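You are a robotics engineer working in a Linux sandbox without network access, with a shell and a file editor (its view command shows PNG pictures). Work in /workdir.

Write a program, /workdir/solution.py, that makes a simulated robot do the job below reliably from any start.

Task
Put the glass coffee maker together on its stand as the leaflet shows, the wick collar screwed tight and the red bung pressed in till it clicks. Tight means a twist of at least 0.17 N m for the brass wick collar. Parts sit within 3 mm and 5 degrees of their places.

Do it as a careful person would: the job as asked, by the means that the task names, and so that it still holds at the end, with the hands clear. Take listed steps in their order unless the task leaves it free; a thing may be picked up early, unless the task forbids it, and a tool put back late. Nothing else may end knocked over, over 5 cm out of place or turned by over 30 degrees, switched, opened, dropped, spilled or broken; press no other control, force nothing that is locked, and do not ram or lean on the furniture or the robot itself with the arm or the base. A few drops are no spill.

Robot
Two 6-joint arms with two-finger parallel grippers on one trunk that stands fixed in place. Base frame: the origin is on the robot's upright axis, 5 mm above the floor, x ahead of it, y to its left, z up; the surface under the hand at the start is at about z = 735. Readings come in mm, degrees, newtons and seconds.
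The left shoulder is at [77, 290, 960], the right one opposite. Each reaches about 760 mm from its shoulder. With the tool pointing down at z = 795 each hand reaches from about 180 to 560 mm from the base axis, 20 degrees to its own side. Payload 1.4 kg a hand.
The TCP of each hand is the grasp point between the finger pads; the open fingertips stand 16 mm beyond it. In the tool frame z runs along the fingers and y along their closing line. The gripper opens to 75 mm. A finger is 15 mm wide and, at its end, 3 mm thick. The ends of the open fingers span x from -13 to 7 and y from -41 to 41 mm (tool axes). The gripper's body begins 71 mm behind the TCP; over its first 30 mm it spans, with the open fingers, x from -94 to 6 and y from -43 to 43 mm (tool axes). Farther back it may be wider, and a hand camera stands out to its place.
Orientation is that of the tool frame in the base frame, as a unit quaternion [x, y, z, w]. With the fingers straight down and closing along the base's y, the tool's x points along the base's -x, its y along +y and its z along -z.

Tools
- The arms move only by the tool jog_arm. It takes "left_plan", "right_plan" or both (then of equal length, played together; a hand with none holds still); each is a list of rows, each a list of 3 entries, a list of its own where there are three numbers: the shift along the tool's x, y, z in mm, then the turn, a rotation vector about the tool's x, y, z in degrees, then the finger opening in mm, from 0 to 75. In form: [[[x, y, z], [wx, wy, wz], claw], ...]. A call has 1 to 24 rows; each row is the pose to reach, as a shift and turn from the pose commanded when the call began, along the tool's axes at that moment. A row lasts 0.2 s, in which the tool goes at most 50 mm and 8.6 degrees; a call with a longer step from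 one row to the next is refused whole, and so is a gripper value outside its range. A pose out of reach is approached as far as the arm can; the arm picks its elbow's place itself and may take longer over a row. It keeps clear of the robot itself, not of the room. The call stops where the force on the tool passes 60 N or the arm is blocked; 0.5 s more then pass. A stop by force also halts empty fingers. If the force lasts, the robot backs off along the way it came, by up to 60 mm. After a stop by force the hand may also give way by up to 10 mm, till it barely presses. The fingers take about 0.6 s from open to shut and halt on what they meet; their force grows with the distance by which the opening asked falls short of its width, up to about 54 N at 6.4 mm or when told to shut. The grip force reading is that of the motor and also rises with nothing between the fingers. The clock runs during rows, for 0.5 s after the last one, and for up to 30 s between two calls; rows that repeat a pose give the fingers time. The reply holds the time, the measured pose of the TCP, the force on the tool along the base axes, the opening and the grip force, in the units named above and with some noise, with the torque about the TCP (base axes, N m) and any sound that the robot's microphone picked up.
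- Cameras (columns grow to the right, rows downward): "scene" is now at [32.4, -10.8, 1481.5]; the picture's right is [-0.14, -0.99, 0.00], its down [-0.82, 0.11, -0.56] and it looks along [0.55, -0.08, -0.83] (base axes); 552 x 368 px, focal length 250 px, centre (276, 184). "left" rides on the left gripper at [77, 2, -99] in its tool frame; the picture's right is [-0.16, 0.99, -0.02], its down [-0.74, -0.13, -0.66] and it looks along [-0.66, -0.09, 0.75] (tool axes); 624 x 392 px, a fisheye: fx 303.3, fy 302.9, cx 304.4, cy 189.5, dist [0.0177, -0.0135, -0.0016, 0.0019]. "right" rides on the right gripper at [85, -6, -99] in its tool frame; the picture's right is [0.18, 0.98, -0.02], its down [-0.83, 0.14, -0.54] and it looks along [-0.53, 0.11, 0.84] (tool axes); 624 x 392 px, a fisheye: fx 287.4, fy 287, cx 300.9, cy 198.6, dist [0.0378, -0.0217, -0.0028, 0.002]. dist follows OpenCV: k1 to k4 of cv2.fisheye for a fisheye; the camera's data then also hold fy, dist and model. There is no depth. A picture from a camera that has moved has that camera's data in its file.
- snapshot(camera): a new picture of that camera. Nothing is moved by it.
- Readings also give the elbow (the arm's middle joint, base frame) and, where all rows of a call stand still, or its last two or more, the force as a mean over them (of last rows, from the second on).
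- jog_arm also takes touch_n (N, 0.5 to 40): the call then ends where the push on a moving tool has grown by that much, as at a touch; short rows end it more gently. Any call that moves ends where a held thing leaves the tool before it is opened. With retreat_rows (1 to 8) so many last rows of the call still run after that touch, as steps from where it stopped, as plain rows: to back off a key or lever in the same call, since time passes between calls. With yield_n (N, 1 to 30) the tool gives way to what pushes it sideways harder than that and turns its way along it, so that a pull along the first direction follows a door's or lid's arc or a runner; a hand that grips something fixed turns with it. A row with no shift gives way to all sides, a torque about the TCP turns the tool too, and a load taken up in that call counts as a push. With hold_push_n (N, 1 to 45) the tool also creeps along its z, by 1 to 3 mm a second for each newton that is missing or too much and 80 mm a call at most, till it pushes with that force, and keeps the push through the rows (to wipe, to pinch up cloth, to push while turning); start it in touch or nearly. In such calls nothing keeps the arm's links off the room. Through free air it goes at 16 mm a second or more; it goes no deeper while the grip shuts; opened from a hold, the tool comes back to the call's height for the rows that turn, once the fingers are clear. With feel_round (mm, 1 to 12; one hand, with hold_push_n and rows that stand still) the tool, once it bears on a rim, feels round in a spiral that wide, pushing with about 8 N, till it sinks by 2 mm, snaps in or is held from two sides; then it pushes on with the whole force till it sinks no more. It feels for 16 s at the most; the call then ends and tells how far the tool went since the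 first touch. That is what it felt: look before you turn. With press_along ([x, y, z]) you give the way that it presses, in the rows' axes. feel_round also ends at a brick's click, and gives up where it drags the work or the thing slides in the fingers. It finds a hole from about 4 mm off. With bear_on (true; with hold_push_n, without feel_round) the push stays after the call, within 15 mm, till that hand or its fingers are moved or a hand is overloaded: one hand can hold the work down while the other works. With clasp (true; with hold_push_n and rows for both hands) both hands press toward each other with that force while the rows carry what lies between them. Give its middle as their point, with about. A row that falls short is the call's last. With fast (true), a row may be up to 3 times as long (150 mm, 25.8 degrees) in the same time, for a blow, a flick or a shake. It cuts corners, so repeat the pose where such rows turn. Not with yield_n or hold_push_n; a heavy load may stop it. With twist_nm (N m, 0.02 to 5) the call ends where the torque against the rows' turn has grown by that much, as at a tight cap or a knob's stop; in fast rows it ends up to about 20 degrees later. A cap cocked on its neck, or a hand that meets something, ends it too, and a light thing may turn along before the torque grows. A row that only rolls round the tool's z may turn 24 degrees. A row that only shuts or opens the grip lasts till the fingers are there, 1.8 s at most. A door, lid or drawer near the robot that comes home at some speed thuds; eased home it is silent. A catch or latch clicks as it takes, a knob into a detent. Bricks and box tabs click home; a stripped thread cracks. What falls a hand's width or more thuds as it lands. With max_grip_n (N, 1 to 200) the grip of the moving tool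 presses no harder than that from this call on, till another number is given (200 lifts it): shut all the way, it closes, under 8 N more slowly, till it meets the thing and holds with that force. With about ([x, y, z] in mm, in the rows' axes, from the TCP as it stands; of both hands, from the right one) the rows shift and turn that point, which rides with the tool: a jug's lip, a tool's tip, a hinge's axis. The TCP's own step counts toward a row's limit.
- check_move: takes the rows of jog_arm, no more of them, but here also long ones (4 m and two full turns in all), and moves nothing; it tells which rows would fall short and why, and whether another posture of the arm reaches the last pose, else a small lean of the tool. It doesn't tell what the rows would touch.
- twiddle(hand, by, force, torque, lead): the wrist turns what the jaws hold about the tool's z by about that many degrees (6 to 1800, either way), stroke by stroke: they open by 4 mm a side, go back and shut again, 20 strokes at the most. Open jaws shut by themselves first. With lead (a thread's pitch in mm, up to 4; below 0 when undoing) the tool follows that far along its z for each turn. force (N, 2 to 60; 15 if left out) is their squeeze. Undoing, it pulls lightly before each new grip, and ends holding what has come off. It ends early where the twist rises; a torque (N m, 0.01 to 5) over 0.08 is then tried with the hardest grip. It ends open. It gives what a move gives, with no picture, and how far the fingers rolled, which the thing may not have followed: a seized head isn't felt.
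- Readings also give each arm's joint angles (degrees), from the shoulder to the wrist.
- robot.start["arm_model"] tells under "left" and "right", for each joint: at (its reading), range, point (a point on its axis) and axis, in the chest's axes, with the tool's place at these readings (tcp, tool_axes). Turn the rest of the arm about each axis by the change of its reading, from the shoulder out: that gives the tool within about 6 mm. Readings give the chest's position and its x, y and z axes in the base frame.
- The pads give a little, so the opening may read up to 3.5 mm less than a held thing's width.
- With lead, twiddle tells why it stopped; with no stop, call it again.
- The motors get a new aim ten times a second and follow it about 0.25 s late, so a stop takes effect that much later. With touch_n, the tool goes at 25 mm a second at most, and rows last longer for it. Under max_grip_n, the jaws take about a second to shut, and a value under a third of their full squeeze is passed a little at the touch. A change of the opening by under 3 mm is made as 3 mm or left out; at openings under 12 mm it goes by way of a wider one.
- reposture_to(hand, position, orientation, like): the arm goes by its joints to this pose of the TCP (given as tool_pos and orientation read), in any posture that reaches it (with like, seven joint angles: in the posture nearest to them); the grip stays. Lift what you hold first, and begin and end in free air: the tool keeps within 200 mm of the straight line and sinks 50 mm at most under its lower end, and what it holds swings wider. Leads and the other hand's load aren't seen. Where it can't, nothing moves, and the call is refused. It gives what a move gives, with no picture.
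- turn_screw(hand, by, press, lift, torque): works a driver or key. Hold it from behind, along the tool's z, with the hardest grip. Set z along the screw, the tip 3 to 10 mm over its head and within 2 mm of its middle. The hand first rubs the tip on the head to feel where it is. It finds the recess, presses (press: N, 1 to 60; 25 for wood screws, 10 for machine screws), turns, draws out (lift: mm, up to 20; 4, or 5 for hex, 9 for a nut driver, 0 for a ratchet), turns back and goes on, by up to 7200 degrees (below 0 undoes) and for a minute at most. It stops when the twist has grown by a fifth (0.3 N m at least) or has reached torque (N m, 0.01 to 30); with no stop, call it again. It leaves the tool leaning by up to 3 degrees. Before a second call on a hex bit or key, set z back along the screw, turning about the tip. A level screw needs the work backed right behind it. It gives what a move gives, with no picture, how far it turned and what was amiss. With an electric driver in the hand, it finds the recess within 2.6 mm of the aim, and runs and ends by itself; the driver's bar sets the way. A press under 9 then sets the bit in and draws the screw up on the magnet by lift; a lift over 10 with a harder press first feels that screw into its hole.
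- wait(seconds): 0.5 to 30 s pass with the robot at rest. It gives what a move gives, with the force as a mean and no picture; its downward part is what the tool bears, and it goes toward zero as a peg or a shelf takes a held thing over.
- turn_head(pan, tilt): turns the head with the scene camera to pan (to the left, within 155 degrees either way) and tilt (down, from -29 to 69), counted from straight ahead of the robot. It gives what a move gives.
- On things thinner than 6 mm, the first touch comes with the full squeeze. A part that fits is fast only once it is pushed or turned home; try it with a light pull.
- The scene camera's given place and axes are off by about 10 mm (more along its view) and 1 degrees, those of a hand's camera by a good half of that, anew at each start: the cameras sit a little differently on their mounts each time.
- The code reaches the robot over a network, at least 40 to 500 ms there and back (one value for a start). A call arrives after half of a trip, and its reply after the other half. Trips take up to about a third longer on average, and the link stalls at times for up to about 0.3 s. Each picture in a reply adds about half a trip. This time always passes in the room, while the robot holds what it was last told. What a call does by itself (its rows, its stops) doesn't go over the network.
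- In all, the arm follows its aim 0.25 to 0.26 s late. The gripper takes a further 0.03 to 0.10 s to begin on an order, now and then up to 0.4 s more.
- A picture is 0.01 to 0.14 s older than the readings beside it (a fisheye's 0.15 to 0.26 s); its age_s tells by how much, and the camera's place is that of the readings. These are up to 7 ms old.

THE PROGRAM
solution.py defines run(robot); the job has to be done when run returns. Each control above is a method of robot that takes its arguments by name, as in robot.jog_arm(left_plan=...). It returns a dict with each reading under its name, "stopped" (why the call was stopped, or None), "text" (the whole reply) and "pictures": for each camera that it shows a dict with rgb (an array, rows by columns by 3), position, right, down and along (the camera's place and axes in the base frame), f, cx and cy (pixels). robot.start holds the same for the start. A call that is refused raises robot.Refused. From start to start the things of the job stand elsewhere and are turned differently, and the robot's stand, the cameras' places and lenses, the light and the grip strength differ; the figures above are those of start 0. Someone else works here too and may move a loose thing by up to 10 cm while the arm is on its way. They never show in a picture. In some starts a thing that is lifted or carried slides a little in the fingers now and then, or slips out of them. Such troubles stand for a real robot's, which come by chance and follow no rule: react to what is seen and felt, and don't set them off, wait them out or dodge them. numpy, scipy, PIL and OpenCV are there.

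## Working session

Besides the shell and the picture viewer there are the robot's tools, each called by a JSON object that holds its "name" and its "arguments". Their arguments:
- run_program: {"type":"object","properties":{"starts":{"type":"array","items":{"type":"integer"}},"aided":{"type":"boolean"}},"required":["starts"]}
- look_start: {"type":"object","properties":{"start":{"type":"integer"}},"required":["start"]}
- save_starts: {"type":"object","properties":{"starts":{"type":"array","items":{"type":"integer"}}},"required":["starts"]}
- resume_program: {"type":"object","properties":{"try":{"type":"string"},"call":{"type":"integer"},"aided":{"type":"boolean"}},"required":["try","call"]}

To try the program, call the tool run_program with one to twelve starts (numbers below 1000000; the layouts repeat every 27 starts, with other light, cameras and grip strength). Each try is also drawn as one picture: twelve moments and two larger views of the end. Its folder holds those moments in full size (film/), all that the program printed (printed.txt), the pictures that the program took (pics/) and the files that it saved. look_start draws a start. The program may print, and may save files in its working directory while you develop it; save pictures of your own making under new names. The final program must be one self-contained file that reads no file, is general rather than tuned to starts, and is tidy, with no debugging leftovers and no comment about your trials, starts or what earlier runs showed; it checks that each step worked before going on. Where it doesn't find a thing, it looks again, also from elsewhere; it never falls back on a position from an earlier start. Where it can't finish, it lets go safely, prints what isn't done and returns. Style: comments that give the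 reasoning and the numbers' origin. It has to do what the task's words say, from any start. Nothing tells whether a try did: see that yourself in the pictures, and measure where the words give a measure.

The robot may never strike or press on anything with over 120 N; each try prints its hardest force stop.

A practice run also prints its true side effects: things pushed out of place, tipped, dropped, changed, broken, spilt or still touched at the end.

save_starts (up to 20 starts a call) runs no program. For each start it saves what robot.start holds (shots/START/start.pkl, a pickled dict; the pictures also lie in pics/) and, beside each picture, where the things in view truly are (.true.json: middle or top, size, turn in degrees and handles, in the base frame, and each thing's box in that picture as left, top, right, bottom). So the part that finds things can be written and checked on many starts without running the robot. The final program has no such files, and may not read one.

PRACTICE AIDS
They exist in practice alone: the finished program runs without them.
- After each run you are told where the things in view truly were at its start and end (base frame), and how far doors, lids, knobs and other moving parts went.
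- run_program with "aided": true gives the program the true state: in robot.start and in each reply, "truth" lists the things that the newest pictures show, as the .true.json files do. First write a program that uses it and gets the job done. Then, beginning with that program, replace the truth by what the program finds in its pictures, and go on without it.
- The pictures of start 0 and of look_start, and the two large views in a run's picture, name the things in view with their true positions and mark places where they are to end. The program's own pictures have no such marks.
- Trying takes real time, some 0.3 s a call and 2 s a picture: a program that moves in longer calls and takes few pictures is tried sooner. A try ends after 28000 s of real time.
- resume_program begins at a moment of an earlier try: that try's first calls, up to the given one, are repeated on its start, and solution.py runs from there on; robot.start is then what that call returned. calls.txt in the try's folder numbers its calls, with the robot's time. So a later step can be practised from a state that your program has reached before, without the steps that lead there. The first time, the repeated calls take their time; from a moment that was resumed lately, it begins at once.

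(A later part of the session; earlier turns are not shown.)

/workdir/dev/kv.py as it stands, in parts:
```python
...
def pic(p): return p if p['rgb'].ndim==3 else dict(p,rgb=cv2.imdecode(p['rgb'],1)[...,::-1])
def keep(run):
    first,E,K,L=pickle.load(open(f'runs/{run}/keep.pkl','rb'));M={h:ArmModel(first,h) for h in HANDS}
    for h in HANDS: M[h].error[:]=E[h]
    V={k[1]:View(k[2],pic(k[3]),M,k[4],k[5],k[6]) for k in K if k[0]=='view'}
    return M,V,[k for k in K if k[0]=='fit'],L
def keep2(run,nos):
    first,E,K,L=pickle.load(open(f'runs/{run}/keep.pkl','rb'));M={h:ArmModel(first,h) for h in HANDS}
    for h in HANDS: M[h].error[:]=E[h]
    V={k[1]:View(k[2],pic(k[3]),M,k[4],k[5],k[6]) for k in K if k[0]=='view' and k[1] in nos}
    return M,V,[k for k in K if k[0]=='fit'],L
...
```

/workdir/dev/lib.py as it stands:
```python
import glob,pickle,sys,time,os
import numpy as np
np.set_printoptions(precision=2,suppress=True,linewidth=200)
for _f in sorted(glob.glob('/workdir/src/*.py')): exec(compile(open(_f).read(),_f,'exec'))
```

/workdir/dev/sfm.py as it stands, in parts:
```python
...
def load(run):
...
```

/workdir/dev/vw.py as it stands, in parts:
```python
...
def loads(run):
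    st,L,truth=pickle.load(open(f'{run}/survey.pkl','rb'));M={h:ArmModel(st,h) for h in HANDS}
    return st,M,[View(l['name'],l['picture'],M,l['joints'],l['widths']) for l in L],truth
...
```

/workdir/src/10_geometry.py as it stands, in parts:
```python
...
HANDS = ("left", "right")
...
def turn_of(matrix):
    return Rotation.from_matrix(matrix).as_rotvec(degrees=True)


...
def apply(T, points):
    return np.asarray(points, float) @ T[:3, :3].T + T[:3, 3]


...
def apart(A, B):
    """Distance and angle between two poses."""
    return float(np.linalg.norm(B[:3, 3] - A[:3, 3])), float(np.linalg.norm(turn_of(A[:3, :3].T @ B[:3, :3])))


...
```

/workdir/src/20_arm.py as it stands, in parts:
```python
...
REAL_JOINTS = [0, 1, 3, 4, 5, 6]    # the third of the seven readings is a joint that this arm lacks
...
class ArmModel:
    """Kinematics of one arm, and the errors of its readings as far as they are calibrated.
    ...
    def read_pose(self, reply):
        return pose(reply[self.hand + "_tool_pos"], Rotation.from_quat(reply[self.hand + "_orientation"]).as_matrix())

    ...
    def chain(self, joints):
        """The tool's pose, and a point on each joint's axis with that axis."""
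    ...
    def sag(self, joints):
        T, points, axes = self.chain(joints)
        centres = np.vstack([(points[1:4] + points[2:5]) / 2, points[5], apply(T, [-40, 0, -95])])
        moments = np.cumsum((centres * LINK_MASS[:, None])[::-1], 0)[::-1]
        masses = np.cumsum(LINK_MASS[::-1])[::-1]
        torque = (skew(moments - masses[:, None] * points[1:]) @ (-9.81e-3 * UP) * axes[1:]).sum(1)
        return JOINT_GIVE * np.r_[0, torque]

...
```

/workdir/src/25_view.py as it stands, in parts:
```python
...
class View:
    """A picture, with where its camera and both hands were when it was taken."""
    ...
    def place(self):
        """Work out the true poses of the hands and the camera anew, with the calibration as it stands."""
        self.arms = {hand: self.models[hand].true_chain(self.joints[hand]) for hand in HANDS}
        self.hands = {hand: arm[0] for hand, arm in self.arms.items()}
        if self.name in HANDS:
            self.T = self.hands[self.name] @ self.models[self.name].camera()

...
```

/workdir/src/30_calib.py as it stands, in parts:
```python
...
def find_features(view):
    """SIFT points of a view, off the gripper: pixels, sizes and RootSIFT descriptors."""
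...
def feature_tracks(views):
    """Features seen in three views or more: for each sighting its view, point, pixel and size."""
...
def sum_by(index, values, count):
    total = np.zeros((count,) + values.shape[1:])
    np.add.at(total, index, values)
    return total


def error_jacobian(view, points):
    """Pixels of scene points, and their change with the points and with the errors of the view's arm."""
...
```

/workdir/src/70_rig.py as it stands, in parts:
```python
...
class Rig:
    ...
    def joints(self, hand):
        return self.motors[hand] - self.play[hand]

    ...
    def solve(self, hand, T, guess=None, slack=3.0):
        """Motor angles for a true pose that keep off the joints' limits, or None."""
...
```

```bash
cd /workdir && cat > dev/pnp.py <<'EOF'
exec(open('dev/kv.py').read().split("if __name")[0])
def study(run):
    first,E,K,L=pickle.load(open(f'runs/{run}/keep.pkl','rb'));M={h:ArmModel(first,h) for h in HANDS}
    for h in HANDS: M[h].error[:]=E[h]
    V=[];last={}
    for k in K:
        if k[0]=='view' and all(np.abs(k[4][k[2]]-q).max()>4 for q in last.setdefault(k[2],[])):
            last[k[2]].append(k[4][k[2]]);v=View(k[2],pic(k[3]),M,k[4],k[5],k[6]);v.no=k[1];v.features=find_features(v);v.smooth=v.rgb=v.depth=None;V.append(v)
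    owner,point,pixels,size=feature_tracks(V);count=point.max()+1;n=len(V);of=[owner==i for i in range(n)]
    rays=np.zeros((len(owner),3))
    for v,o in zip(V,of): rays[o]=v.lens.rays(pixels[o])@v.T[:3,:3].T
    eyes=np.array([v.T[:3,3] for v in V])[owner];ac=1.0005*np.eye(3)-rays[:,:,None]*rays[:,None,:]
    X=np.linalg.solve(sum_by(point,ac,count),sum_by(point,ac@(eyes+500*rays)[...,None],count))[...,0]
    Q=np.array([v.joints[v.name] for v in V]);D=np.zeros((n,6));prior=np.where(np.arange(n)[:,None]<22,0.15,1.5)*np.ones(6);T0=[v.T for v in V]
    for tol in [20]*4+[8]*3+[3]*4+[1.5]*4+[0.8]*6:
        miss,bp,be=-pixels,np.zeros((len(owner),2,3)),np.zeros((len(owner),2,6))
        for i,(v,o) in enumerate(zip(V,of)):
            v.joints[v.name]=Q[i]+D[i];v.place()
            if o.any(): s,bp[o],e=error_jacobian(v,X[point[o]]);be[o]=e[...,:6];miss[o]+=s
        dist=np.linalg.norm(miss,axis=1);w=(2/(1+(dist/tol)**2)/np.maximum(1,size/4)**2)[:,None,None]
        wp,we=(w*bp).transpose(0,2,1),(w*be).transpose(0,2,1)
        Hpp=np.linalg.inv(sum_by(point,wp@bp,count)*(1+1e-4*np.eye(3))+1e-6*np.eye(3));gp=sum_by(point,wp@miss[...,None],count).ravel()
        B=we@bp;r=(owner[:,None,None]*6+np.arange(6)[:,None]+0*np.arange(3));c=(point[:,None,None]*3+np.arange(3)+0*np.arange(6)[:,None])
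        W=sparse.coo_matrix((B.ravel(),(r.ravel(),c.ravel())),(6*n,3*count)).tocsr();Hi=sparse.bsr_matrix((Hpp,np.arange(count),np.arange(count+1))).tocsr()
        H=sparse.bsr_matrix((sum_by(owner,we@be,n),np.arange(n),np.arange(n+1))).toarray()-(W@Hi@W.T).toarray()+np.diag(prior.ravel()**-2)
        g=sum_by(owner,we@miss[...,None],n).ravel()-W@(Hi@gp)+(D/prior**2).ravel();st=-np.linalg.solve(H,g)
        mv=-(Hi@(gp+W.T@st)).reshape(-1,3);X+=mv*np.minimum(1,300/np.maximum(np.linalg.norm(mv,axis=1),1e-9))[:,None];D+=st.reshape(-1,6)
    C=np.linalg.inv(H);S=np.sqrt(np.diag(C)).reshape(-1,6)
    out=[dict(no=v.no,h=v.name,q=Q[i],d=D[i],s=S[i],C=C[6*i:6*i+6,6*i:6*i+6],n=int((of[i]&(dist<1)).sum()),load=v.loads.get(v.name,[''])[0],T0=T0[i],T=v.T,sag=M[v.name].sag(Q[i])) for i,v in enumerate(V)]
    pickle.dump(out,open(f'runs/{run}/pnp.pkl','wb'));return out
if __name__=='__main__':
    for run in sys.argv[1:]: study(run)
EOF
cat > dev/pnp2.py <<'EOF'
exec(open('dev/lib.py').read())
for o in pickle.load(open(f'runs/{sys.argv[1]}/pnp.pkl','rb'))[22:]:
    if o['h']==sys.argv[2] and o['n']>15: print(o['no'],o['q'].round().astype(int),'d',o['d'].round(1),'s%.1f'%o['s'].max(),o['n'],'dp',(o['T']-o['T0'])[:3,3].round().astype(int),'dr',turn_of(o['T'][:3,:3]@o['T0'][:3,:3].T).round(1),o['load'])
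EOF
(OMP_NUM_THREADS=1 python3 dev/pnp.py 037_start37 037_start38 & OMP_NUM_THREADS=1 python3 dev/pnp.py 037_start32 033_start10; wait); python3 dev/pnp2.py 037_start37 left; python3 dev/pnp2.py 037_start38 left | tail -8;  python3 dev/pnp2.py 037_start32 left | tail -14
```

```text
76 [  1   4 145   2  93  -1] d [-0.3  0.1 -0.   0.  -0.2 -0.3] s0.4 48 dp [0 1 0] dr [-0.1  0.  -0.1] 
83 [  1  14 144  -7  93  -1] d [-0.4  0.4 -0.2 -0.2 -0.2 -0.2] s0.5 36 dp [ 1  1 -1] dr [-0.1  0.   0.1] 
90 [  1  13 140  -2  93  -1] d [-0.4  0.2 -0.  -0.1 -0.2 -0.3] s0.4 40 dp [ 0  2 -1] dr [-0.1  0.1  0.1] burner
93 [ 44  13 133   5  92   0] d [-0.1  0.4 -0.4  0.  -0.1  0. ] s0.4 104 dp [ 1 -1  0] dr [-0.1  0.1  0.1] burner
129 [44 35 97 43 92 -1] d [ 0.8 -0.6  1.  -0.7  0.1  1. ] s0.4 73 dp [-6 -2 -1] dr [-0.1 -0.2  0.2] collar
221 [ 45  38 100  38  92  -1] d [ 0.4 -0.1  0.4 -0.4 -0.   0.4] s0.5 81 dp [-3 -2 -1] dr [-0.1 -0.1 -0. ] 
232 [18  7 96 73 93 85] d [ 0.6 -0.2  0.7 -0.7  0.2  0.9] s0.4 119 dp [-1 -3 -2] dr [ 0.1 -0.3  0.2] lamp
266 [46 35 89 52 91 -1] d [ 0.4 -0.1  0.2 -0.2  0.1  0.5] s0.5 72 dp [-2 -2  0] dr [-0.1 -0.2  0.1] lamp
282 [ 38   4 158 -34  75 -17] d [-0.1  0.7 -0.9  0.1 -0.1  0.1] s0.5 138 dp [ 3 -2  0] dr [-0.2  0.1  0.1] 
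289 [ 40  16 153 -41  76 -15] d [-0.2  0.3 -0.8  0.5 -0.2  0.2] s0.5 119 dp [ 3 -2  1] dr [-0.2  0.1  0.2] 
297 [ 41  13 148 -34  77 -14] d [-0.   0.5 -0.7  0.3 -0.2  0.2] s0.5 126 dp [ 2 -2  0] dr [-0.1  0.2  0. ] lamp
300 [ 41  20 132 -26  93   0] d [ 0.   0.4 -0.5  0.2 -0.1  0.2] s0.2 112 dp [ 1 -1  0] dr [-0.1  0.2  0. ] lamp
318 [ 47  21 145 -36 113  88] d [ 0.  -0.4  0.1  0.4 -0.5  0.1] s0.4 38 dp [-2  0  2] dr [-0.2  0.3 -0.3] 
332 [ 43  30 135 -35 110  85] d [-0.1  0.3 -0.2 -0.1 -0.4  0. ] s0.4 23 dp [ 0  0 -1] dr [-0.2  0.2 -0.2] 
337 [  2   4 138 -16  93  -1] d [-0.3  0.2 -0.2  0.1 -0.3 -0.2] s0.3 141 dp [1 1 0] dr [-0.   0.1 -0. ] 
340 [  2  13 133 -20  93  -1] d [-0.4  0.2 -0.3  0.2 -0.3 -0.2] s0.2 132 dp [1 2 0] dr [-0.1  0.1  0. ] 
350 [  2  13 128 -16  93  -1] d [-0.2  0.4 -0.2  0.  -0.3 -0.1] s0.2 143 dp [ 1  1 -1] dr [-0.1  0.2 -0.1] globe
354 [38 24 95  7 94 -1] d [ 0.   0.4 -0.5  0.3 -0.   0.1] s0.2 122 dp [ 1 -1  0] dr [0.  0.3 0. ] globe
375 [38 25 97  3 93 -1] d [ 0.1  0.5 -0.5  0.2  0.   0.1] s0.2 100 dp [ 0 -2 -1] dr [ 0.1  0.2 -0.1] globe
385 [ 38  13 107   4  93  -1] d [ 0.1  0.5 -0.4  0.   0.1  0.1] s0.2 158 dp [ 1 -2 -1] dr [ 0.  0. -0.] 
415 [ 63   2 121  -1 142  29] d [ 0.1  0.1 -0.1 -0.1 -0.1 -0.3] s0.3 173 dp [ 0 -1  0] dr [ 0.1 -0.1 -0.4] 
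419 [ 12  39  65  61  25 -80] d [-0.3  0.4 -0.7  0.7 -0.3 -0.2] s1.1 47 dp [1 1 0] dr [-0.3  0.2  0.1] 
522 [ 39 -16 138 -15  94   0] d [ 0.   0.4 -0.2 -0.1  0.1  0.1] s0.2 157 dp [ 1 -1  0] dr [0.  0.1 0. ] 
525 [ 17  41  49  73  38 -75] d [-0.   0.  -0.3  0.2 -0.1  0.1] s1.2 62 dp [0 0 1] dr [-0.1  0.1  0.1] 
550 [ 39 -19 119   7  94   0] d [ 0.3  0.2 -0.2  0.   0.3  0.1] s0.3 134 dp [ 0 -1  0] dr [0.1 0.  0.1] 
553 [ 17  43  35  77  26 -69] d [ 1.1  0.1  0.4 -0.7 -0.1  0.7] s1.2 55 dp [-2 -9 -2] dr [-0.   0.5 -0.8] 
580 [-43 -15 106  70  73 -53] d [-0.2  0.3 -0.6  0.6  0.1 -0.2] s0.4 98 dp [0 1 2] dr [-0.   0.3  0. ] 
729 [ 14  16  79  38  33 -44] d [ 0.3 -0.2  0.1 -0.6  0.4  0.7] s0.8 69 dp [-1 -2  2] dr [ 0.  -0.1  0.3] 
732 [ 72  -6 103  32 149  37] d [ 0.1  0.2 -0.3  0.  -0.  -0.3] s0.3 171 dp [ 0 -1  1] dr [ 0.2 -0.1 -0.2] 
362 [  2   6 134 -14  88   4] d [-0.1  0.2 -0.2  0.  -0.1 -0. ] s0.2 214 dp [1 0 0] dr [-0.1  0.1 -0. ] 
365 [  2  15 130 -18  88   5] d [-0.1  0.2 -0.3  0.2 -0.2 -0.1] s0.2 203 dp [1 1 0] dr [-0.   0.1 -0.1] 
375 [  2  16 123 -13  88   4] d [-0.1  0.3 -0.2  0.1 -0.1 -0.1] s0.2 174 dp [ 0  0 -1] dr [ 0.   0.2 -0. ] globe
378 [ 29  16 105   5  89   4] d [ 0.   0.3 -0.3  0.1  0.1  0. ] s0.2 203 dp [ 1 -1 -1] dr [0.1 0.1 0. ] globe
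407 [ 28   6 116   4  88   4] d [ 0.1  0.4 -0.4  0.2  0.1  0. ] s0.2 253 dp [ 1 -1  0] dr [ 0.1  0.1 -0. ] 
441 [ 57  -9 132   1 141  36] d [ 0.1  0.1 -0.2  0.  -0.1 -0.2] s0.3 195 dp [ 0 -1  0] dr [ 0.1  0.  -0.2] 
445 [ -1  37  67  71  21 -84] d [-0.1 -0.3  0.1 -0.1  0.   0.2] s1.1 17 dp [0 1 1] dr [ 0.  -0.   0.2] 
468 [29 51 27 79 88  4] d [-1.  -2.9  5.7 -2.2 -0.2  0.2] s0.7 210 dp [-2  8  0] dr [0.  0.6 1.1] 
376 [ 12  30 103  -1  91   1] d [-0.   0.3 -0.4  0.3 -0.1 -0.1] s0.2 144 dp [ 0  0 -1] dr [ 0.1  0.3 -0.1] globe
379 [42 40 69 25 89  1] d [ 0.2  0.4 -0.1 -0.   0.2  0. ] s0.3 111 dp [ 0 -1 -2] dr [0.2 0.  0. ] globe
401 [42 41 72 21 90  1] d [ 0.1  0.5 -0.5  0.2  0.2 -0. ] s0.3 109 dp [ 1 -1 -2] dr [0.3 0.1 0.1] globe
412 [-21 -13 111  37  76 -13] d [-0.1  0.2 -0.4  0.4  0.1  0. ] s0.3 180 dp [0 1 1] dr [-0.   0.3  0.2] globe
450 [42 29 85 19 90  1] d [-0.   0.4 -0.4 -0.   0.2  0.2] s0.2 185 dp [ 1 -1 -1] dr [0.  0.  0.3] 
477 [ 55   5 125 -12 116  13] d [ 0.   0.5 -0.1 -0.4  0.1 -0. ] s0.2 214 dp [ 1 -1 -2] dr [ 0.1 -0.   0.1] 
480 [ 19  59  31  78  23 -73] d [-1.   1.1  0.3  0.5 -0.9 -1.2] s1.2 74 dp [  2   8 -11] dr [-0.5  1.   0.4] 
545 [ 52  11 114  -7 114  12] d [ 0.2  0.4 -0.1 -0.4  0.1 -0.1] s0.2 244 dp [ 0 -2 -2] dr [ 0.1 -0.1 -0.1] 
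548 [ 22  59  30  71  24 -64] d [-1.4  1.1  0.4  0.9 -1.2 -1.8] s1.2 70 dp [  4  11 -12] dr [-0.5  1.   0.3] 
676 [ 64  14 108   5 137  28] d [ 0.2  0.3 -0.3 -0.1  0.  -0.1] s0.2 232 dp [ 0 -1 -1] dr [ 0.1 -0.  -0.2] 
723 [ 71   5  96  30 142  33] d [-0.   0.2  0.  -0.2  0.2 -0.1] s0.3 214 dp [ 1  0 -1] dr [ 0.1 -0.1  0.1] 
726 [ 25  33  59  43  34 -35] d [ 0.2 -0.   0.6 -1.1  0.4  0.6] s0.9 100 dp [ 0 -2 -2] dr [ 0.  -0.   0.3] 
766 [ 55  -1 106  13 116  13] d [-0.1  0.3 -0.1 -0.1 -0.1 -0. ] s0.3 189 dp [ 1  0 -1] dr [0.1 0.  0.1] 
769 [ 21  30  62  46  32 -40] d [ 0.3 -0.8  1.6 -1.6  0.5  1. ] s0.9 80 dp [-2 -2 -1] dr [-0.  -0.   0.4] 
```

```bash
cd /workdir && cat > dev/t35.py <<'EOF'
exec(open('dev/kv.py').read().split("if __name")[0])
for run,nos in (('037_start38',[441,468]),('037_start37',[525,550,553]),('037_start32',[545,548,726])):
    M,V,F,L=keep2(run,nos)
    for no,v in V.items():
        h=v.name;m=M[h];rp=L[no-2][2];q=np.array(rp[h+'_joint angles']);T=m.chain(q[REAL_JOINTS])[0];Tr=m.read_pose(rp)
        print(run,no,q,'view q',v.joints[h].round(1),'FK-read',(T-Tr)[:3,3].round(1),'%.2f'%apart(T,Tr)[1],'cam',(m.chain(v.joints[h])[0]-Tr)[:3,3].round(1),rp['chest position'],rp['chest axes'][0],'elbow',(np.array(rp[h+'_elbow'])-m.chain(q[REAL_JOINTS])[1][2]).round(1))
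print([ (k,v) for k,v in L[546][2].items() if not k.startswith(('left','right','truth'))])
print([ (k,v) for k,v in L[545][2].items() if not k.startswith(('left','right','truth'))])
EOF
python3 dev/t35.py
```

```text
037_start38 441 [ 57.1  -8.6   0.  131.5   0.9 140.5  35.8] view q [ 57.1  -8.6 131.6   0.7 140.6  35.9] FK-read [-0.1 -0.  -0.1] 0.13 cam [ 0.1  0.2 -0.2] [0.1, -0.1, 960.2] [1.0, 0.0, 0.0] elbow [-0.5 -0.1 -0.3]
037_start38 468 [28.8 51.3  0.  26.6 79.7 88.3  4.3] view q [28.7 50.9 27.3 79.3 88.3  4.4] FK-read [ 0.1 -0.5  0. ] 0.11 cam [0.4 0.2 0.2] [0.1, -0.1, 960.2] [1.0, 0.0, 0.0] elbow [-0.2  0.1 -0.3]
037_start37 525 [ 16.9  40.6   0.   48.8  72.8  38.3 -74.8] view q [ 16.8  40.8  48.5  73.2  38.1 -75. ] FK-read [0.1 0.2 0. ] 0.08 cam [-0.1  0.4  0.2] [0.1, 0.0, 960.0] [1.0, 0.0, 0.0] elbow [-0.6 -0.2 -0.6]
037_start37 550 [ 39.2 -19.1   0.  119.3   7.6  94.2   0.2] view q [ 39.1 -19.2 119.4   7.5  94.1   0.2] FK-read [-0.2 -0.2 -0.3] 0.11 cam [-0.2  0.3  0.1] [0.1, 0.0, 960.0] [1.0, 0.0, 0.0] elbow [-0.7 -0.2 -0.4]
037_start37 553 [ 16.7  42.6   0.   35.5  76.6  26.3 -68.7] view q [ 16.8  42.9  35.2  77.   26.2 -68.9] FK-read [0.2 0.5 0.7] 0.14 cam [-0.2 -0.1  0.2] [0.1, 0.0, 960.0] [1.0, 0.0, 0.0] elbow [-0.2 -0.1 -0.4]
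037_start32 545 [ 52.5  11.4   0.  114.   -7.1 113.7  12. ] view q [ 52.4  11.4 113.8  -7.  113.7  11.9] FK-read [-0.3  0.2 -0.6] 0.06 cam [0.4 0.3 0.2] [-0.1, 0.1, 960.0] [1.0, 0.0, 0.0] elbow [-0.1  0.1  0.2]
037_start32 548 [ 22.2  58.7   0.   30.7  70.6  24.1 -64.2] view q [ 22.3  59.   30.   71.1  24.3 -64.4] FK-read [-0.  -0.1  0.2] 0.12 cam [-0.3 -0.8  0.1] [-0.1, 0.1, 960.0] [1.0, 0.0, 0.0] elbow [-0.3 -0.3 -0. ]
037_start32 726 [ 24.5  33.1   0.   59.1  42.8  34.  -34.6] view q [ 24.6  33.2  58.8  43.2  34.1 -34.9] FK-read [-0.3 -0.3 -0.2] 0.06 cam [-0.4 -0.4 -0. ] [-0.1, 0.1, 960.0] [1.0, 0.0, 0.0] elbow [-0.3  0.   0. ]
[('stopped', None), ('time_s', 1036.0), ('chest position', [-0.1, 0.1, 960.0]), ('chest axes', [[1.0, 0.0, 0.0], [0.0, 1.0, 0.0], [0.0, 0.0, 1.0]]), ('head pan, tilt', [1.9, 56.3])]
[('stopped', None), ('time_s', 1034.8), ('chest position', [-0.1, 0.1, 960.0]), ('chest axes', [[1.0, 0.0, 0.0], [0.0, 1.0, 0.0], [0.0, 0.0, 1.0]]), ('head pan, tilt', [1.9, 56.3])]
```

```bash
cd /workdir && (OMP_NUM_THREADS=1 python3 dev/pnp.py 037_start27 037_start28 037_start29 037_start30 037_start33 037_start35 035_start31 035_start34 & OMP_NUM_THREADS=1 python3 dev/pnp.py 033_start0 033_start12 033_start13 033_start2 033_start3 033_start5 033_start8 033_start9 035_start36; wait); cat > dev/pnp3.py <<'EOF'
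exec(open('dev/lib.py').read())
A=[dict(o,run=p.split('/')[1]) for p in glob.glob('runs/*/pnp.pkl') for o in pickle.load(open(p,'rb'))[22:] if o['n']>40]
for o in A: o['e']=np.linalg.norm(apply(o['T'],[0,0,180])-apply(o['T0'],[0,0,180]))
for lo,hi in zip([20,28,32,36,40,44,48,52,56,60,70,90,120],[28,32,36,40,44,48,52,56,60,70,90,120,175]):
    e=np.array([o['e'] for o in A if lo<=o['q'][2]<hi])
    if len(e): print(lo,hi,len(e),'med %.1f'%np.median(e),np.sort(e)[::-1][:12].round(1))
EOF
python3 dev/pnp3.py
```

```text
20 28 8 med 4.1 [10.7  8.3  8.   7.   1.2  0.8  0.4  0.4]
28 32 10 med 2.4 [14.9 11.9  6.5  6.   2.7  2.   1.9  1.   0.9  0.5]
32 36 8 med 3.3 [9.6 8.  6.3 4.5 2.1 1.4 1.2 0.9]
36 40 8 med 1.9 [4.2 2.7 2.3 2.2 1.5 1.3 1.1 0.8]
40 44 13 med 1.6 [7.6 6.1 3.  2.8 2.3 1.9 1.6 1.3 1.3 1.  0.7 0.2]
44 48 12 med 1.5 [3.4 2.8 2.6 2.3 1.8 1.5 1.5 1.4 1.3 0.9 0.8 0.8]
48 52 14 med 1.9 [4.2 3.7 3.4 2.9 2.1 2.  1.9 1.8 1.8 1.4 1.2 1.2]
52 56 14 med 1.8 [3.9 2.9 2.8 2.8 2.8 2.1 1.9 1.7 1.4 1.3 1.2 0.8]
56 60 31 med 1.6 [6.5 4.1 3.1 2.9 2.9 2.7 2.5 2.5 2.1 1.9 1.8 1.8]
60 70 81 med 2.2 [19.   7.4  5.8  5.1  4.7  4.6  4.2  4.1  3.6  3.5  3.5  3.5]
70 90 181 med 1.5 [5.6 5.6 5.5 4.8 4.6 4.5 4.4 4.2 4.2 4.1 3.7 3.7]
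90 120 366 med 1.5 [5.5 5.2 4.8 4.1 4.1 4.  3.9 3.9 3.7 3.7 3.5 3.4]
120 175 346 med 1.7 [5.2 5.1 4.8 4.5 4.4 4.3 4.2 4.1 4.1 3.9 3.9 3.9]
```

```bash
cd /workdir && wc -l src/*.py && cp -r src src_v7 2>/dev/null; cat src/10_geometry.py src/20_arm.py src/25_view.py
```

```text
   142 src/10_geometry.py
   105 src/20_arm.py
   137 src/25_view.py
   131 src/30_calib.py
    78 src/40_shapes.py
    84 src/45_parts.py
   109 src/50_fit.py
    78 src/55_search.py
    81 src/60_world.py
   319 src/70_rig.py
   386 src/80_sight.py
   388 src/85_handle.py
   424 src/90_job.py
     9 src/95_run.py
  2471 total
from collections import namedtuple
from functools import lru_cache
from itertools import combinations, product

import cv2
import numpy as np
from scipy import ndimage, sparse
from scipy.sparse.csgraph import connected_components
from scipy.spatial import cKDTree
from scipy.spatial.transform import Rotation

HANDS = ("left", "right")
SIDE = {"left": 1.0, "right": -1.0}
OTHER = {"left": "right", "right": "left"}
UP = np.array([0.0, 0.0, 1.0])
BASE = np.eye(4)


# ------------------------------------------------------------------ geometry
# Millimetres and degrees throughout; a pose is a 4 x 4 matrix.

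def unit(v):
    v = np.asarray(v, float)
    return v / np.maximum(np.linalg.norm(v, axis=-1, keepdims=True), 1e-12)


def skew(v):
    """Cross-product matrices of one vector or of many."""
    return np.cross(np.eye(3), np.asarray(v, float)[..., None, :])


def turn(rotvec):
    return cv2.Rodrigues(np.radians(np.asarray(rotvec, float)))[0]


def turn_of(matrix):
    return Rotation.from_matrix(matrix).as_rotvec(degrees=True)


def nearest_turn(matrix):
    """The rotation that a matrix of rounded figures stands for."""
    return Rotation.from_matrix(matrix).as_matrix()


def pose(position=(0, 0, 0), axes=np.eye(3)):
    T = np.eye(4)
    T[:3, :3], T[:3, 3] = axes, position
    return T


def inverse(T):
    return pose(-T[:3, :3].T @ T[:3, 3], T[:3, :3].T)


def apply(T, points):
    return np.asarray(points, float) @ T[:3, :3].T + T[:3, 3]


def shifted(T, shift):
    return pose(T[:3, 3] + shift, T[:3, :3])


def between(A, B, t):
    """The pose at the share t of the straight way from A to B."""
    return pose(A[:3, 3] + t * (B[:3, 3] - A[:3, 3]), A[:3, :3] @ turn(t * turn_of(A[:3, :3].T @ B[:3, :3])))


def apart(A, B):
    """Distance and angle between two poses."""
    return float(np.linalg.norm(B[:3, 3] - A[:3, 3])), float(np.linalg.norm(turn_of(A[:3, :3].T @ B[:3, :3])))


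def spun(T, angle):
    """T after a turn about its own z axis."""
    return T @ pose(axes=turn([0, 0, angle]))


def heading(yaw):
    return np.array([np.cos(np.radians(yaw)), np.sin(np.radians(yaw)), 0.0])


def bearing(v):
    return float(np.degrees(np.arctan2(v[1], v[0])))


def wrap(angle):
    return (angle + 180.0) % 360.0 - 180.0


def lean(T):
    """Angle between a part's axis and the vertical."""
    return float(np.degrees(np.arccos(np.clip(T[2, 2], -1, 1))))


def hand_axes(yaw, pitch):
    """Tool axes with a level closing line: pitch 0 points the fingers down, 90 ahead along yaw."""
    return turn([0, 0, yaw]) @ turn([0, -pitch, 0]) @ np.diag([-1.0, 1.0, -1.0])


def hand_yaw(T):
    return bearing(np.cross(T[:3, 1], UP))


def grip_pitch(grip):
    """The pitch at which the hand has a part upright, from the part's pose in the tool frame."""
    return float(np.degrees(np.arctan2(-grip[0, 2], -grip[2, 2])))


class Lens:
    """The pinhole or fisheye model that comes with a picture."""

    def __init__(self, picture):
        self.f = np.array([picture["f"], picture.get("fy", picture["f"])])
        self.c = np.array([picture["cx"], picture["cy"]])
        self.k = np.array(picture["dist"]) if "dist" in picture else None

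    def _stretch(self, angle):
        a = angle * angle
        return 1 + a * (self.k[0] + a * (self.k[1] + a * (self.k[2] + a * self.k[3])))

    def project(self, q):
        if self.k is None:
            return q[..., :2] / np.maximum(q[..., 2:], 1e-3) * self.f + self.c
        r = np.maximum(np.hypot(q[..., 0], q[..., 1]), 1e-9)
        angle = np.minimum(np.arctan2(r, q[..., 2]), 1.5)
        return q[..., :2] * (angle * self._stretch(angle) / r)[..., None] * self.f + self.c

    def jacobian(self, q):
        return np.stack([self.project(q + e) - self.project(q - e) for e in 0.05 * np.eye(3)], -1) / 0.1

    def rays(self, pixels):
        m = (np.asarray(pixels, float) - self.c) / self.f
        if self.k is None:
            return unit(np.concatenate([m, np.ones_like(m[..., :1])], -1))
        angle = r = np.maximum(np.linalg.norm(m, axis=-1), 1e-9)
        for _ in range(6):
            angle = r / self._stretch(angle)
        return np.concatenate([m * (np.sin(angle) / r)[..., None], np.cos(angle)[..., None]], -1)


def camera_pose(picture):
    return pose(picture["position"], nearest_turn(np.array([picture["right"], picture["down"], picture["along"]]).T))


# ---------------------------------------------------------------- arm model

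REAL_JOINTS = [0, 1, 3, 4, 5, 6]    # the third of the seven readings is a joint that this arm lacks
# Masses (kg) of the links beyond joints 2 to 6, estimated from their size, and the give of each
# joint (degrees per N m) that, with these masses, accounts for the sag that the cameras measure.
LINK_MASS = np.array([1.4, 1.0, 0.45, 0.4, 0.7])
JOINT_GIVE = np.array([0.0, 0.05, 0.04, 0.2, 0.8, 0.0])
BACKLASH = np.array([0.08, 0, 0, 0, 0, 0])    # degrees either way; gravity takes it up in the other joints
OFFSETS, CAMERA, SAG, FOOTING = slice(0, 6), slice(6, 12), 12, slice(13, 18)


class ArmModel:
    """Kinematics of one arm, and the errors of its readings as far as they are calibrated.

    `error` holds the joints' constant offsets, the camera's shift and turn in its own axes, the
    relative size of the sag under gravity less one, and the shift and tilt of the arm's foot.
    """

    def __init__(self, start, hand):
        model = start["arm_model"][hand]
        chest = pose(start["chest position"], nearest_turn(np.array(start["chest axes"]).T))
        self.hand = hand
        self.home = np.array(model["at"])[REAL_JOINTS]
        self.limits = np.array(model["range"])[REAL_JOINTS]
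        self.points = apply(chest, np.array(model["point"])[REAL_JOINTS])
        self.axes = unit(np.array(model["axis"])[REAL_JOINTS] @ chest[:3, :3].T)
        self.tool = chest @ pose(model["tcp"], nearest_turn(np.array(model["tool_axes"]).T))
        self.base = self.points[0] * [1, 1, 0]
        self.error = np.zeros(18)
        self.mount = inverse(self.read_pose(start)) @ camera_pose(start["pictures"][hand])

    def read_pose(self, reply):
        return pose(reply[self.hand + "_tool_pos"], Rotation.from_quat(reply[self.hand + "_orientation"]).as_matrix())

    def read_joints(self, reply):
        """The motors' angles. They are read to 0.1 degrees, so the tool's position, read to 0.1 mm, refines them."""
        joints = np.array(reply[self.hand + "_joint angles"])[REAL_JOINTS]
        T, J = self.jacobian(joints)
        J = np.radians(J[:3])
        return joints + J.T @ np.linalg.solve(J @ J.T + np.eye(3), reply[self.hand + "_tool_pos"] - T[:3, 3])

    def chain(self, joints):
        """The tool's pose, and a point on each joint's axis with that axis."""
        R, t, points, axes = np.eye(3), np.zeros(3), np.zeros((6, 3)), np.zeros((6, 3))
        for i in range(6):
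            points[i], axes[i] = R @ self.points[i] + t, R @ self.axes[i]
            R = R @ turn(self.axes[i] * (joints[i] - self.home[i]))
            t = points[i] - R @ self.points[i]
        return pose(t, R) @ self.tool, points, axes

    def jacobian(self, joints):
        """The tool's pose, and its shift and turn per radian of each joint."""
        T, points, axes = self.chain(joints)
        return T, np.vstack([(skew(axes) @ (T[:3, 3] - points)[..., None])[..., 0].T, axes.T])

    def invert(self, target, guess):
        """The chain's angles for a pose, or None (damped least squares; a radian counts as 200 mm)."""
        joints, last, scale = np.array(guess, float), np.inf, np.radians([1, 1, 1, 200, 200, 200])
        for _ in range(40):
            T, J = self.jacobian(joints)
            miss = np.r_[target[:3, 3] - T[:3, 3], scale[3:] * turn_of(target[:3, :3] @ T[:3, :3].T)]
            size, J = np.linalg.norm(miss), J * scale[:, None]
            if size < 0.02 or abs(last - size) < 1e-3 * size:
                break
            step = np.linalg.solve(J.T @ J + 0.01 * np.eye(6), J.T @ miss)
            joints, last = joints + step * min(1, 25 / np.abs(step).max()), size
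            joints = np.clip(joints, self.limits[:, 0] - 8, self.limits[:, 1] + 8)
        return joints if size < 0.2 else None

    def sag(self, joints):
        T, points, axes = self.chain(joints)
        centres = np.vstack([(points[1:4] + points[2:5]) / 2, points[5], apply(T, [-40, 0, -95])])
        moments = np.cumsum((centres * LINK_MASS[:, None])[::-1], 0)[::-1]
        masses = np.cumsum(LINK_MASS[::-1])[::-1]
        torque = (skew(moments - masses[:, None] * points[1:]) @ (-9.81e-3 * UP) * axes[1:]).sum(1)
        return JOINT_GIVE * np.r_[0, torque]

    def deviation(self, joints):
        return self.error[OFFSETS] + (1 + self.error[SAG]) * self.sag(joints)

    def footing(self):
        R = turn([*self.error[FOOTING][3:], 0])
        return pose(self.points[0] - R @ self.points[0] + self.error[FOOTING][:3], R)

    def true_chain(self, joints):
        """As chain, but where the arm truly is at these angles of its motors."""
        T, points, axes = self.chain(joints + self.deviation(joints))
        footing = self.footing()
        return footing @ T, apply(footing, points), axes @ footing[:3, :3].T

    def camera(self):
        """The camera's true pose in the tool frame."""
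        return self.mount @ pose(self.error[CAMERA][:3], turn(self.error[CAMERA][3:]))

    def solve(self, target, guess):
        """Motor angles that truly put the tool at the target, or None."""
        links = self.invert(inverse(self.footing()) @ target, guess)
        return None if links is None else links - self.deviation(links - self.error[OFFSETS])

    def slack(self, joints):
        """Degrees left to the nearest joint limit; the elbow is straight at 14, and stiff near it."""
        low = np.maximum(self.limits[:, 0], [-180, -180, 22, -180, 8, -180])
        return float(np.minimum(joints - low, self.limits[:, 1] - joints).min())


# ------------------------------------------------------ gripper and pictures

# Outline of a finger as the hand's camera sees it, measured from pictures at several openings:
# tool x, distance outward from the pad's face, tool z. It runs down the slanted far edge of the
# inner face, round the tip and back up the outer edge.
FINGER_OUTLINE = np.array([[-44.6, 1.9, -30.0], [-18.1, 0.15, -0.3], [-5.2, 0.15, 14.2], [5.1, 0.2, 14.2],
                           [5.7, 2.7, 14.2], [5.9, 7.6, -13.5], [6.05, 21.5, -47.1]])
# The same as functions of z: x of the far edge, and the inner and outer face's distance from the pad's.
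FINGER_FAR_EDGE = ([-57, -44, -30, -0.3, 14.2], [-94, -66, -44.6, -18.1, -5.2])
FINGER_SPLAY = ([-66, 0], [4, 0])
FINGER_THICKNESS = ([-66, -47.1, -13.5, 14.2], [27, 21.5, 7.6, 2.7])


def in_gripper(points, width, margin=0.0):
    """Which points (tool axes) lie in the fingers, the gripper's body or the wrist."""
    x, y, z = points[..., 0], np.abs(points[..., 1]), points[..., 2]
    far_edge, thickness = np.interp(z - margin, *FINGER_FAR_EDGE), np.interp(z - margin, *FINGER_THICKNESS)
    splay = np.interp(z, *FINGER_SPLAY)
    finger = ((z < 14.2 + margin) & (z > -71) & (x < 6 + margin) & (x > far_edge - margin)
              & (y > width / 2 + splay - margin) & (y < width / 2 + thickness + margin))
    body = (z < -58 + margin) & (z > -101) & (np.abs(x + 44) < 50 + margin) & (y < max(45, width / 2 + 27) + margin)
    wrist = (z <= -101) & (z > -260) & (np.hypot(x + 44, y) < 32 + margin)
    return finger | body | wrist


def gripper_depth(lens, mount, width, shape):
    """Per pixel, the distance to the hand's own gripper: infinite where the view is free."""
    rows, columns = np.mgrid[0:shape[0]:2, 0:shape[1]:2]
    rays = (lens.rays(np.dstack([columns, rows])) @ mount[:3, :3].T).astype(np.float32)
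    depth = np.full(rows.shape, np.inf, np.float32)
    # A ray can enter only through the face toward the camera (x = 6) or a finger's inner face.
    with np.errstate(divide="ignore", invalid="ignore"):
        entries = [(5.9 - mount[0, 3]) / rays[..., 0]] + [
            (np.sign(rays[..., 1]) * (width / 2 + inset) - mount[1, 3]) / rays[..., 1] for inset in (0.3, 1.2, 2.5, 4.1)]
    for t in entries + [np.full(rows.shape, d, np.float32) for d in (90, 110, 130)]:
        t = np.clip(np.nan_to_num(t), 0, 400)
        hit = in_gripper(mount[:3, 3] + t[..., None] * rays, width)
        depth[hit] = np.minimum(depth[hit], t[hit])
    return cv2.resize(cv2.erode(depth, np.ones((3, 3))), shape[::-1], interpolation=cv2.INTER_NEAREST)


class View:
    """A picture, with where its camera and both hands were when it was taken."""

    def __init__(self, name, picture, models, joints, widths, loads=()):
        self.name, self.rgb, self.lens = name, np.ascontiguousarray(picture["rgb"]), Lens(picture)
        self.models, self.joints, self.widths, self.loads = models, dict(joints), dict(widths), dict(loads)
        self.T = camera_pose(picture)
        self.features = self.depth = None
        self.open = np.ones(self.rgb.shape[:2], bool)
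        # The square root evens out the contrast of dark and bright things.
        self.smooth = cv2.GaussianBlur(np.sqrt(self.rgb.astype(np.float32) / 255), (0, 0), 0.7)
        self.place()
        if name in HANDS:
            self.mask_gripper()

    def place(self):
        """Work out the true poses of the hands and the camera anew, with the calibration as it stands."""
        self.arms = {hand: self.models[hand].true_chain(self.joints[hand]) for hand in HANDS}
        self.hands = {hand: arm[0] for hand, arm in self.arms.items()}
        if self.name in HANDS:
            self.T = self.hands[self.name] @ self.models[self.name].camera()

    def mask_gripper(self):
        self.depth = gripper_depth(self.lens, self.models[self.name].camera(), self.widths[self.name], self.rgb.shape[:2])
        rows, columns = np.mgrid[:self.rgb.shape[0], :self.rgb.shape[1]]
        self.depth[np.hypot(columns - self.lens.c[0], rows - self.lens.c[1]) > 1.08 * self.lens.f[0]] = 0    # dark corners
        self.open = np.isinf(self.depth)

    def pixels(self, points):
        return self.lens.project(apply(inverse(self.T), points))

    def sees(self, points):
        """Which points lie in the picture and not behind the hand's own gripper."""
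        q = apply(inverse(self.T), points)
        uv = np.round(self.lens.project(q)).astype(int)
        size = np.array(self.rgb.shape[1::-1])
        seen = (q[..., 2] > 5) & ((uv > 2) & (uv < size - 3)).all(-1)
        if self.depth is not None:
            uv = np.clip(uv, 0, size - 1)
            seen &= np.linalg.norm(q, axis=-1) < self.depth[uv[..., 1], uv[..., 0]] - 2
        return seen


def sample(image, pixels):
    """Bilinear samples of an image at an array of pixel positions (rows by columns by 2)."""
    pixels = pixels.astype(np.float32)
    return cv2.remap(image, pixels[..., 0], pixels[..., 1], cv2.INTER_LINEAR, borderMode=cv2.BORDER_REPLICATE)


def peak(profiles):
    """Place of each row's maximum, interpolated by a parabola, and its height."""
    rows = np.arange(len(profiles))
    k = np.clip(profiles.argmax(1), 1, profiles.shape[1] - 2)
    a, b, c = profiles[rows, k - 1], profiles[rows, k], profiles[rows, k + 1]
    return k + np.clip(0.5 * (a - c) / np.minimum(a - 2 * b + c, -1e-9), -1, 1), b


def fit_mount(model, views):
    """The camera's error from the outline of the open fingers: (six values, information, share fitting).

    In the mean of many views the room blurs into a backdrop that is lighter than the fingers.
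    """
    lens, width = views[0].lens, views[0].widths[model.hand]
    image = cv2.GaussianBlur(np.mean([v.rgb.max(2) for v in views], 0).astype(np.float32), (0, 0), 0.6)
    counts = np.maximum(2, np.linalg.norm(np.diff(FINGER_OUTLINE, axis=0), axis=1) // 1.5).astype(int)
    along = np.concatenate([i + (np.arange(n) + 0.5) / n for i, n in enumerate(counts)])
    sides = np.repeat([1, -1], len(along))

    def outline(shift):
        finger = np.stack([np.interp(along + shift, range(len(FINGER_OUTLINE)), c) for c in FINGER_OUTLINE.T], 1)
        finger[:, 1] += width / 2
        return np.vstack([finger, finger * [1, -1, 1]])

    def pixels(error, points):
        return lens.project(apply(inverse(model.mount @ pose(error[:3], turn(error[3:]))), points))

    points, ahead, spread = outline(0), outline(0.01), ERROR_SPREAD[CAMERA]
    fits = []
    # A camera 12 mm off moves the outline by 30 px, so the search begins from a grid of shifts.
    for start in [[x, y, 0, 0, 0, 0] for x in (-8.0, 0.0, 8.0) for y in (-8.0, 0.0, 8.0)]:
        error = np.array(start)
        for reach in (20, 16, 12, 8, 5, 3, 2, 2):
            uv = pixels(error, points)
            outward = unit(pixels(error, ahead) - uv)[:, ::-1] * [1, -1] * sides[:, None]
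            steps = np.arange(-reach - 0.5, reach + 0.6, 0.5)
            line = sample(image, uv[:, None] + steps[:, None] * outward[:, None])
            place, height = peak(line[:, 2:] - line[:, :-2])
            miss = 0.5 * place - reach
            weight = (height > 4) * (uv[:, 1] < image.shape[0] - 4) / (1 + (miss / max(0.3, reach / 3)) ** 2) / 0.3 ** 2
            J = np.stack([((pixels(error + e, points) - uv) * outward).sum(1) / 0.01 for e in 0.01 * np.eye(6)], 1)
            information = J.T @ (J * weight[:, None])
            error = error + np.linalg.solve(information + np.diag(spread ** -2), J.T @ (weight * miss) - error / spread ** 2)
        fits.append((error, information, float(np.mean((np.abs(miss) < 0.5) & (height > 4)))))
    return max(fits, key=lambda fit: fit[2])
```

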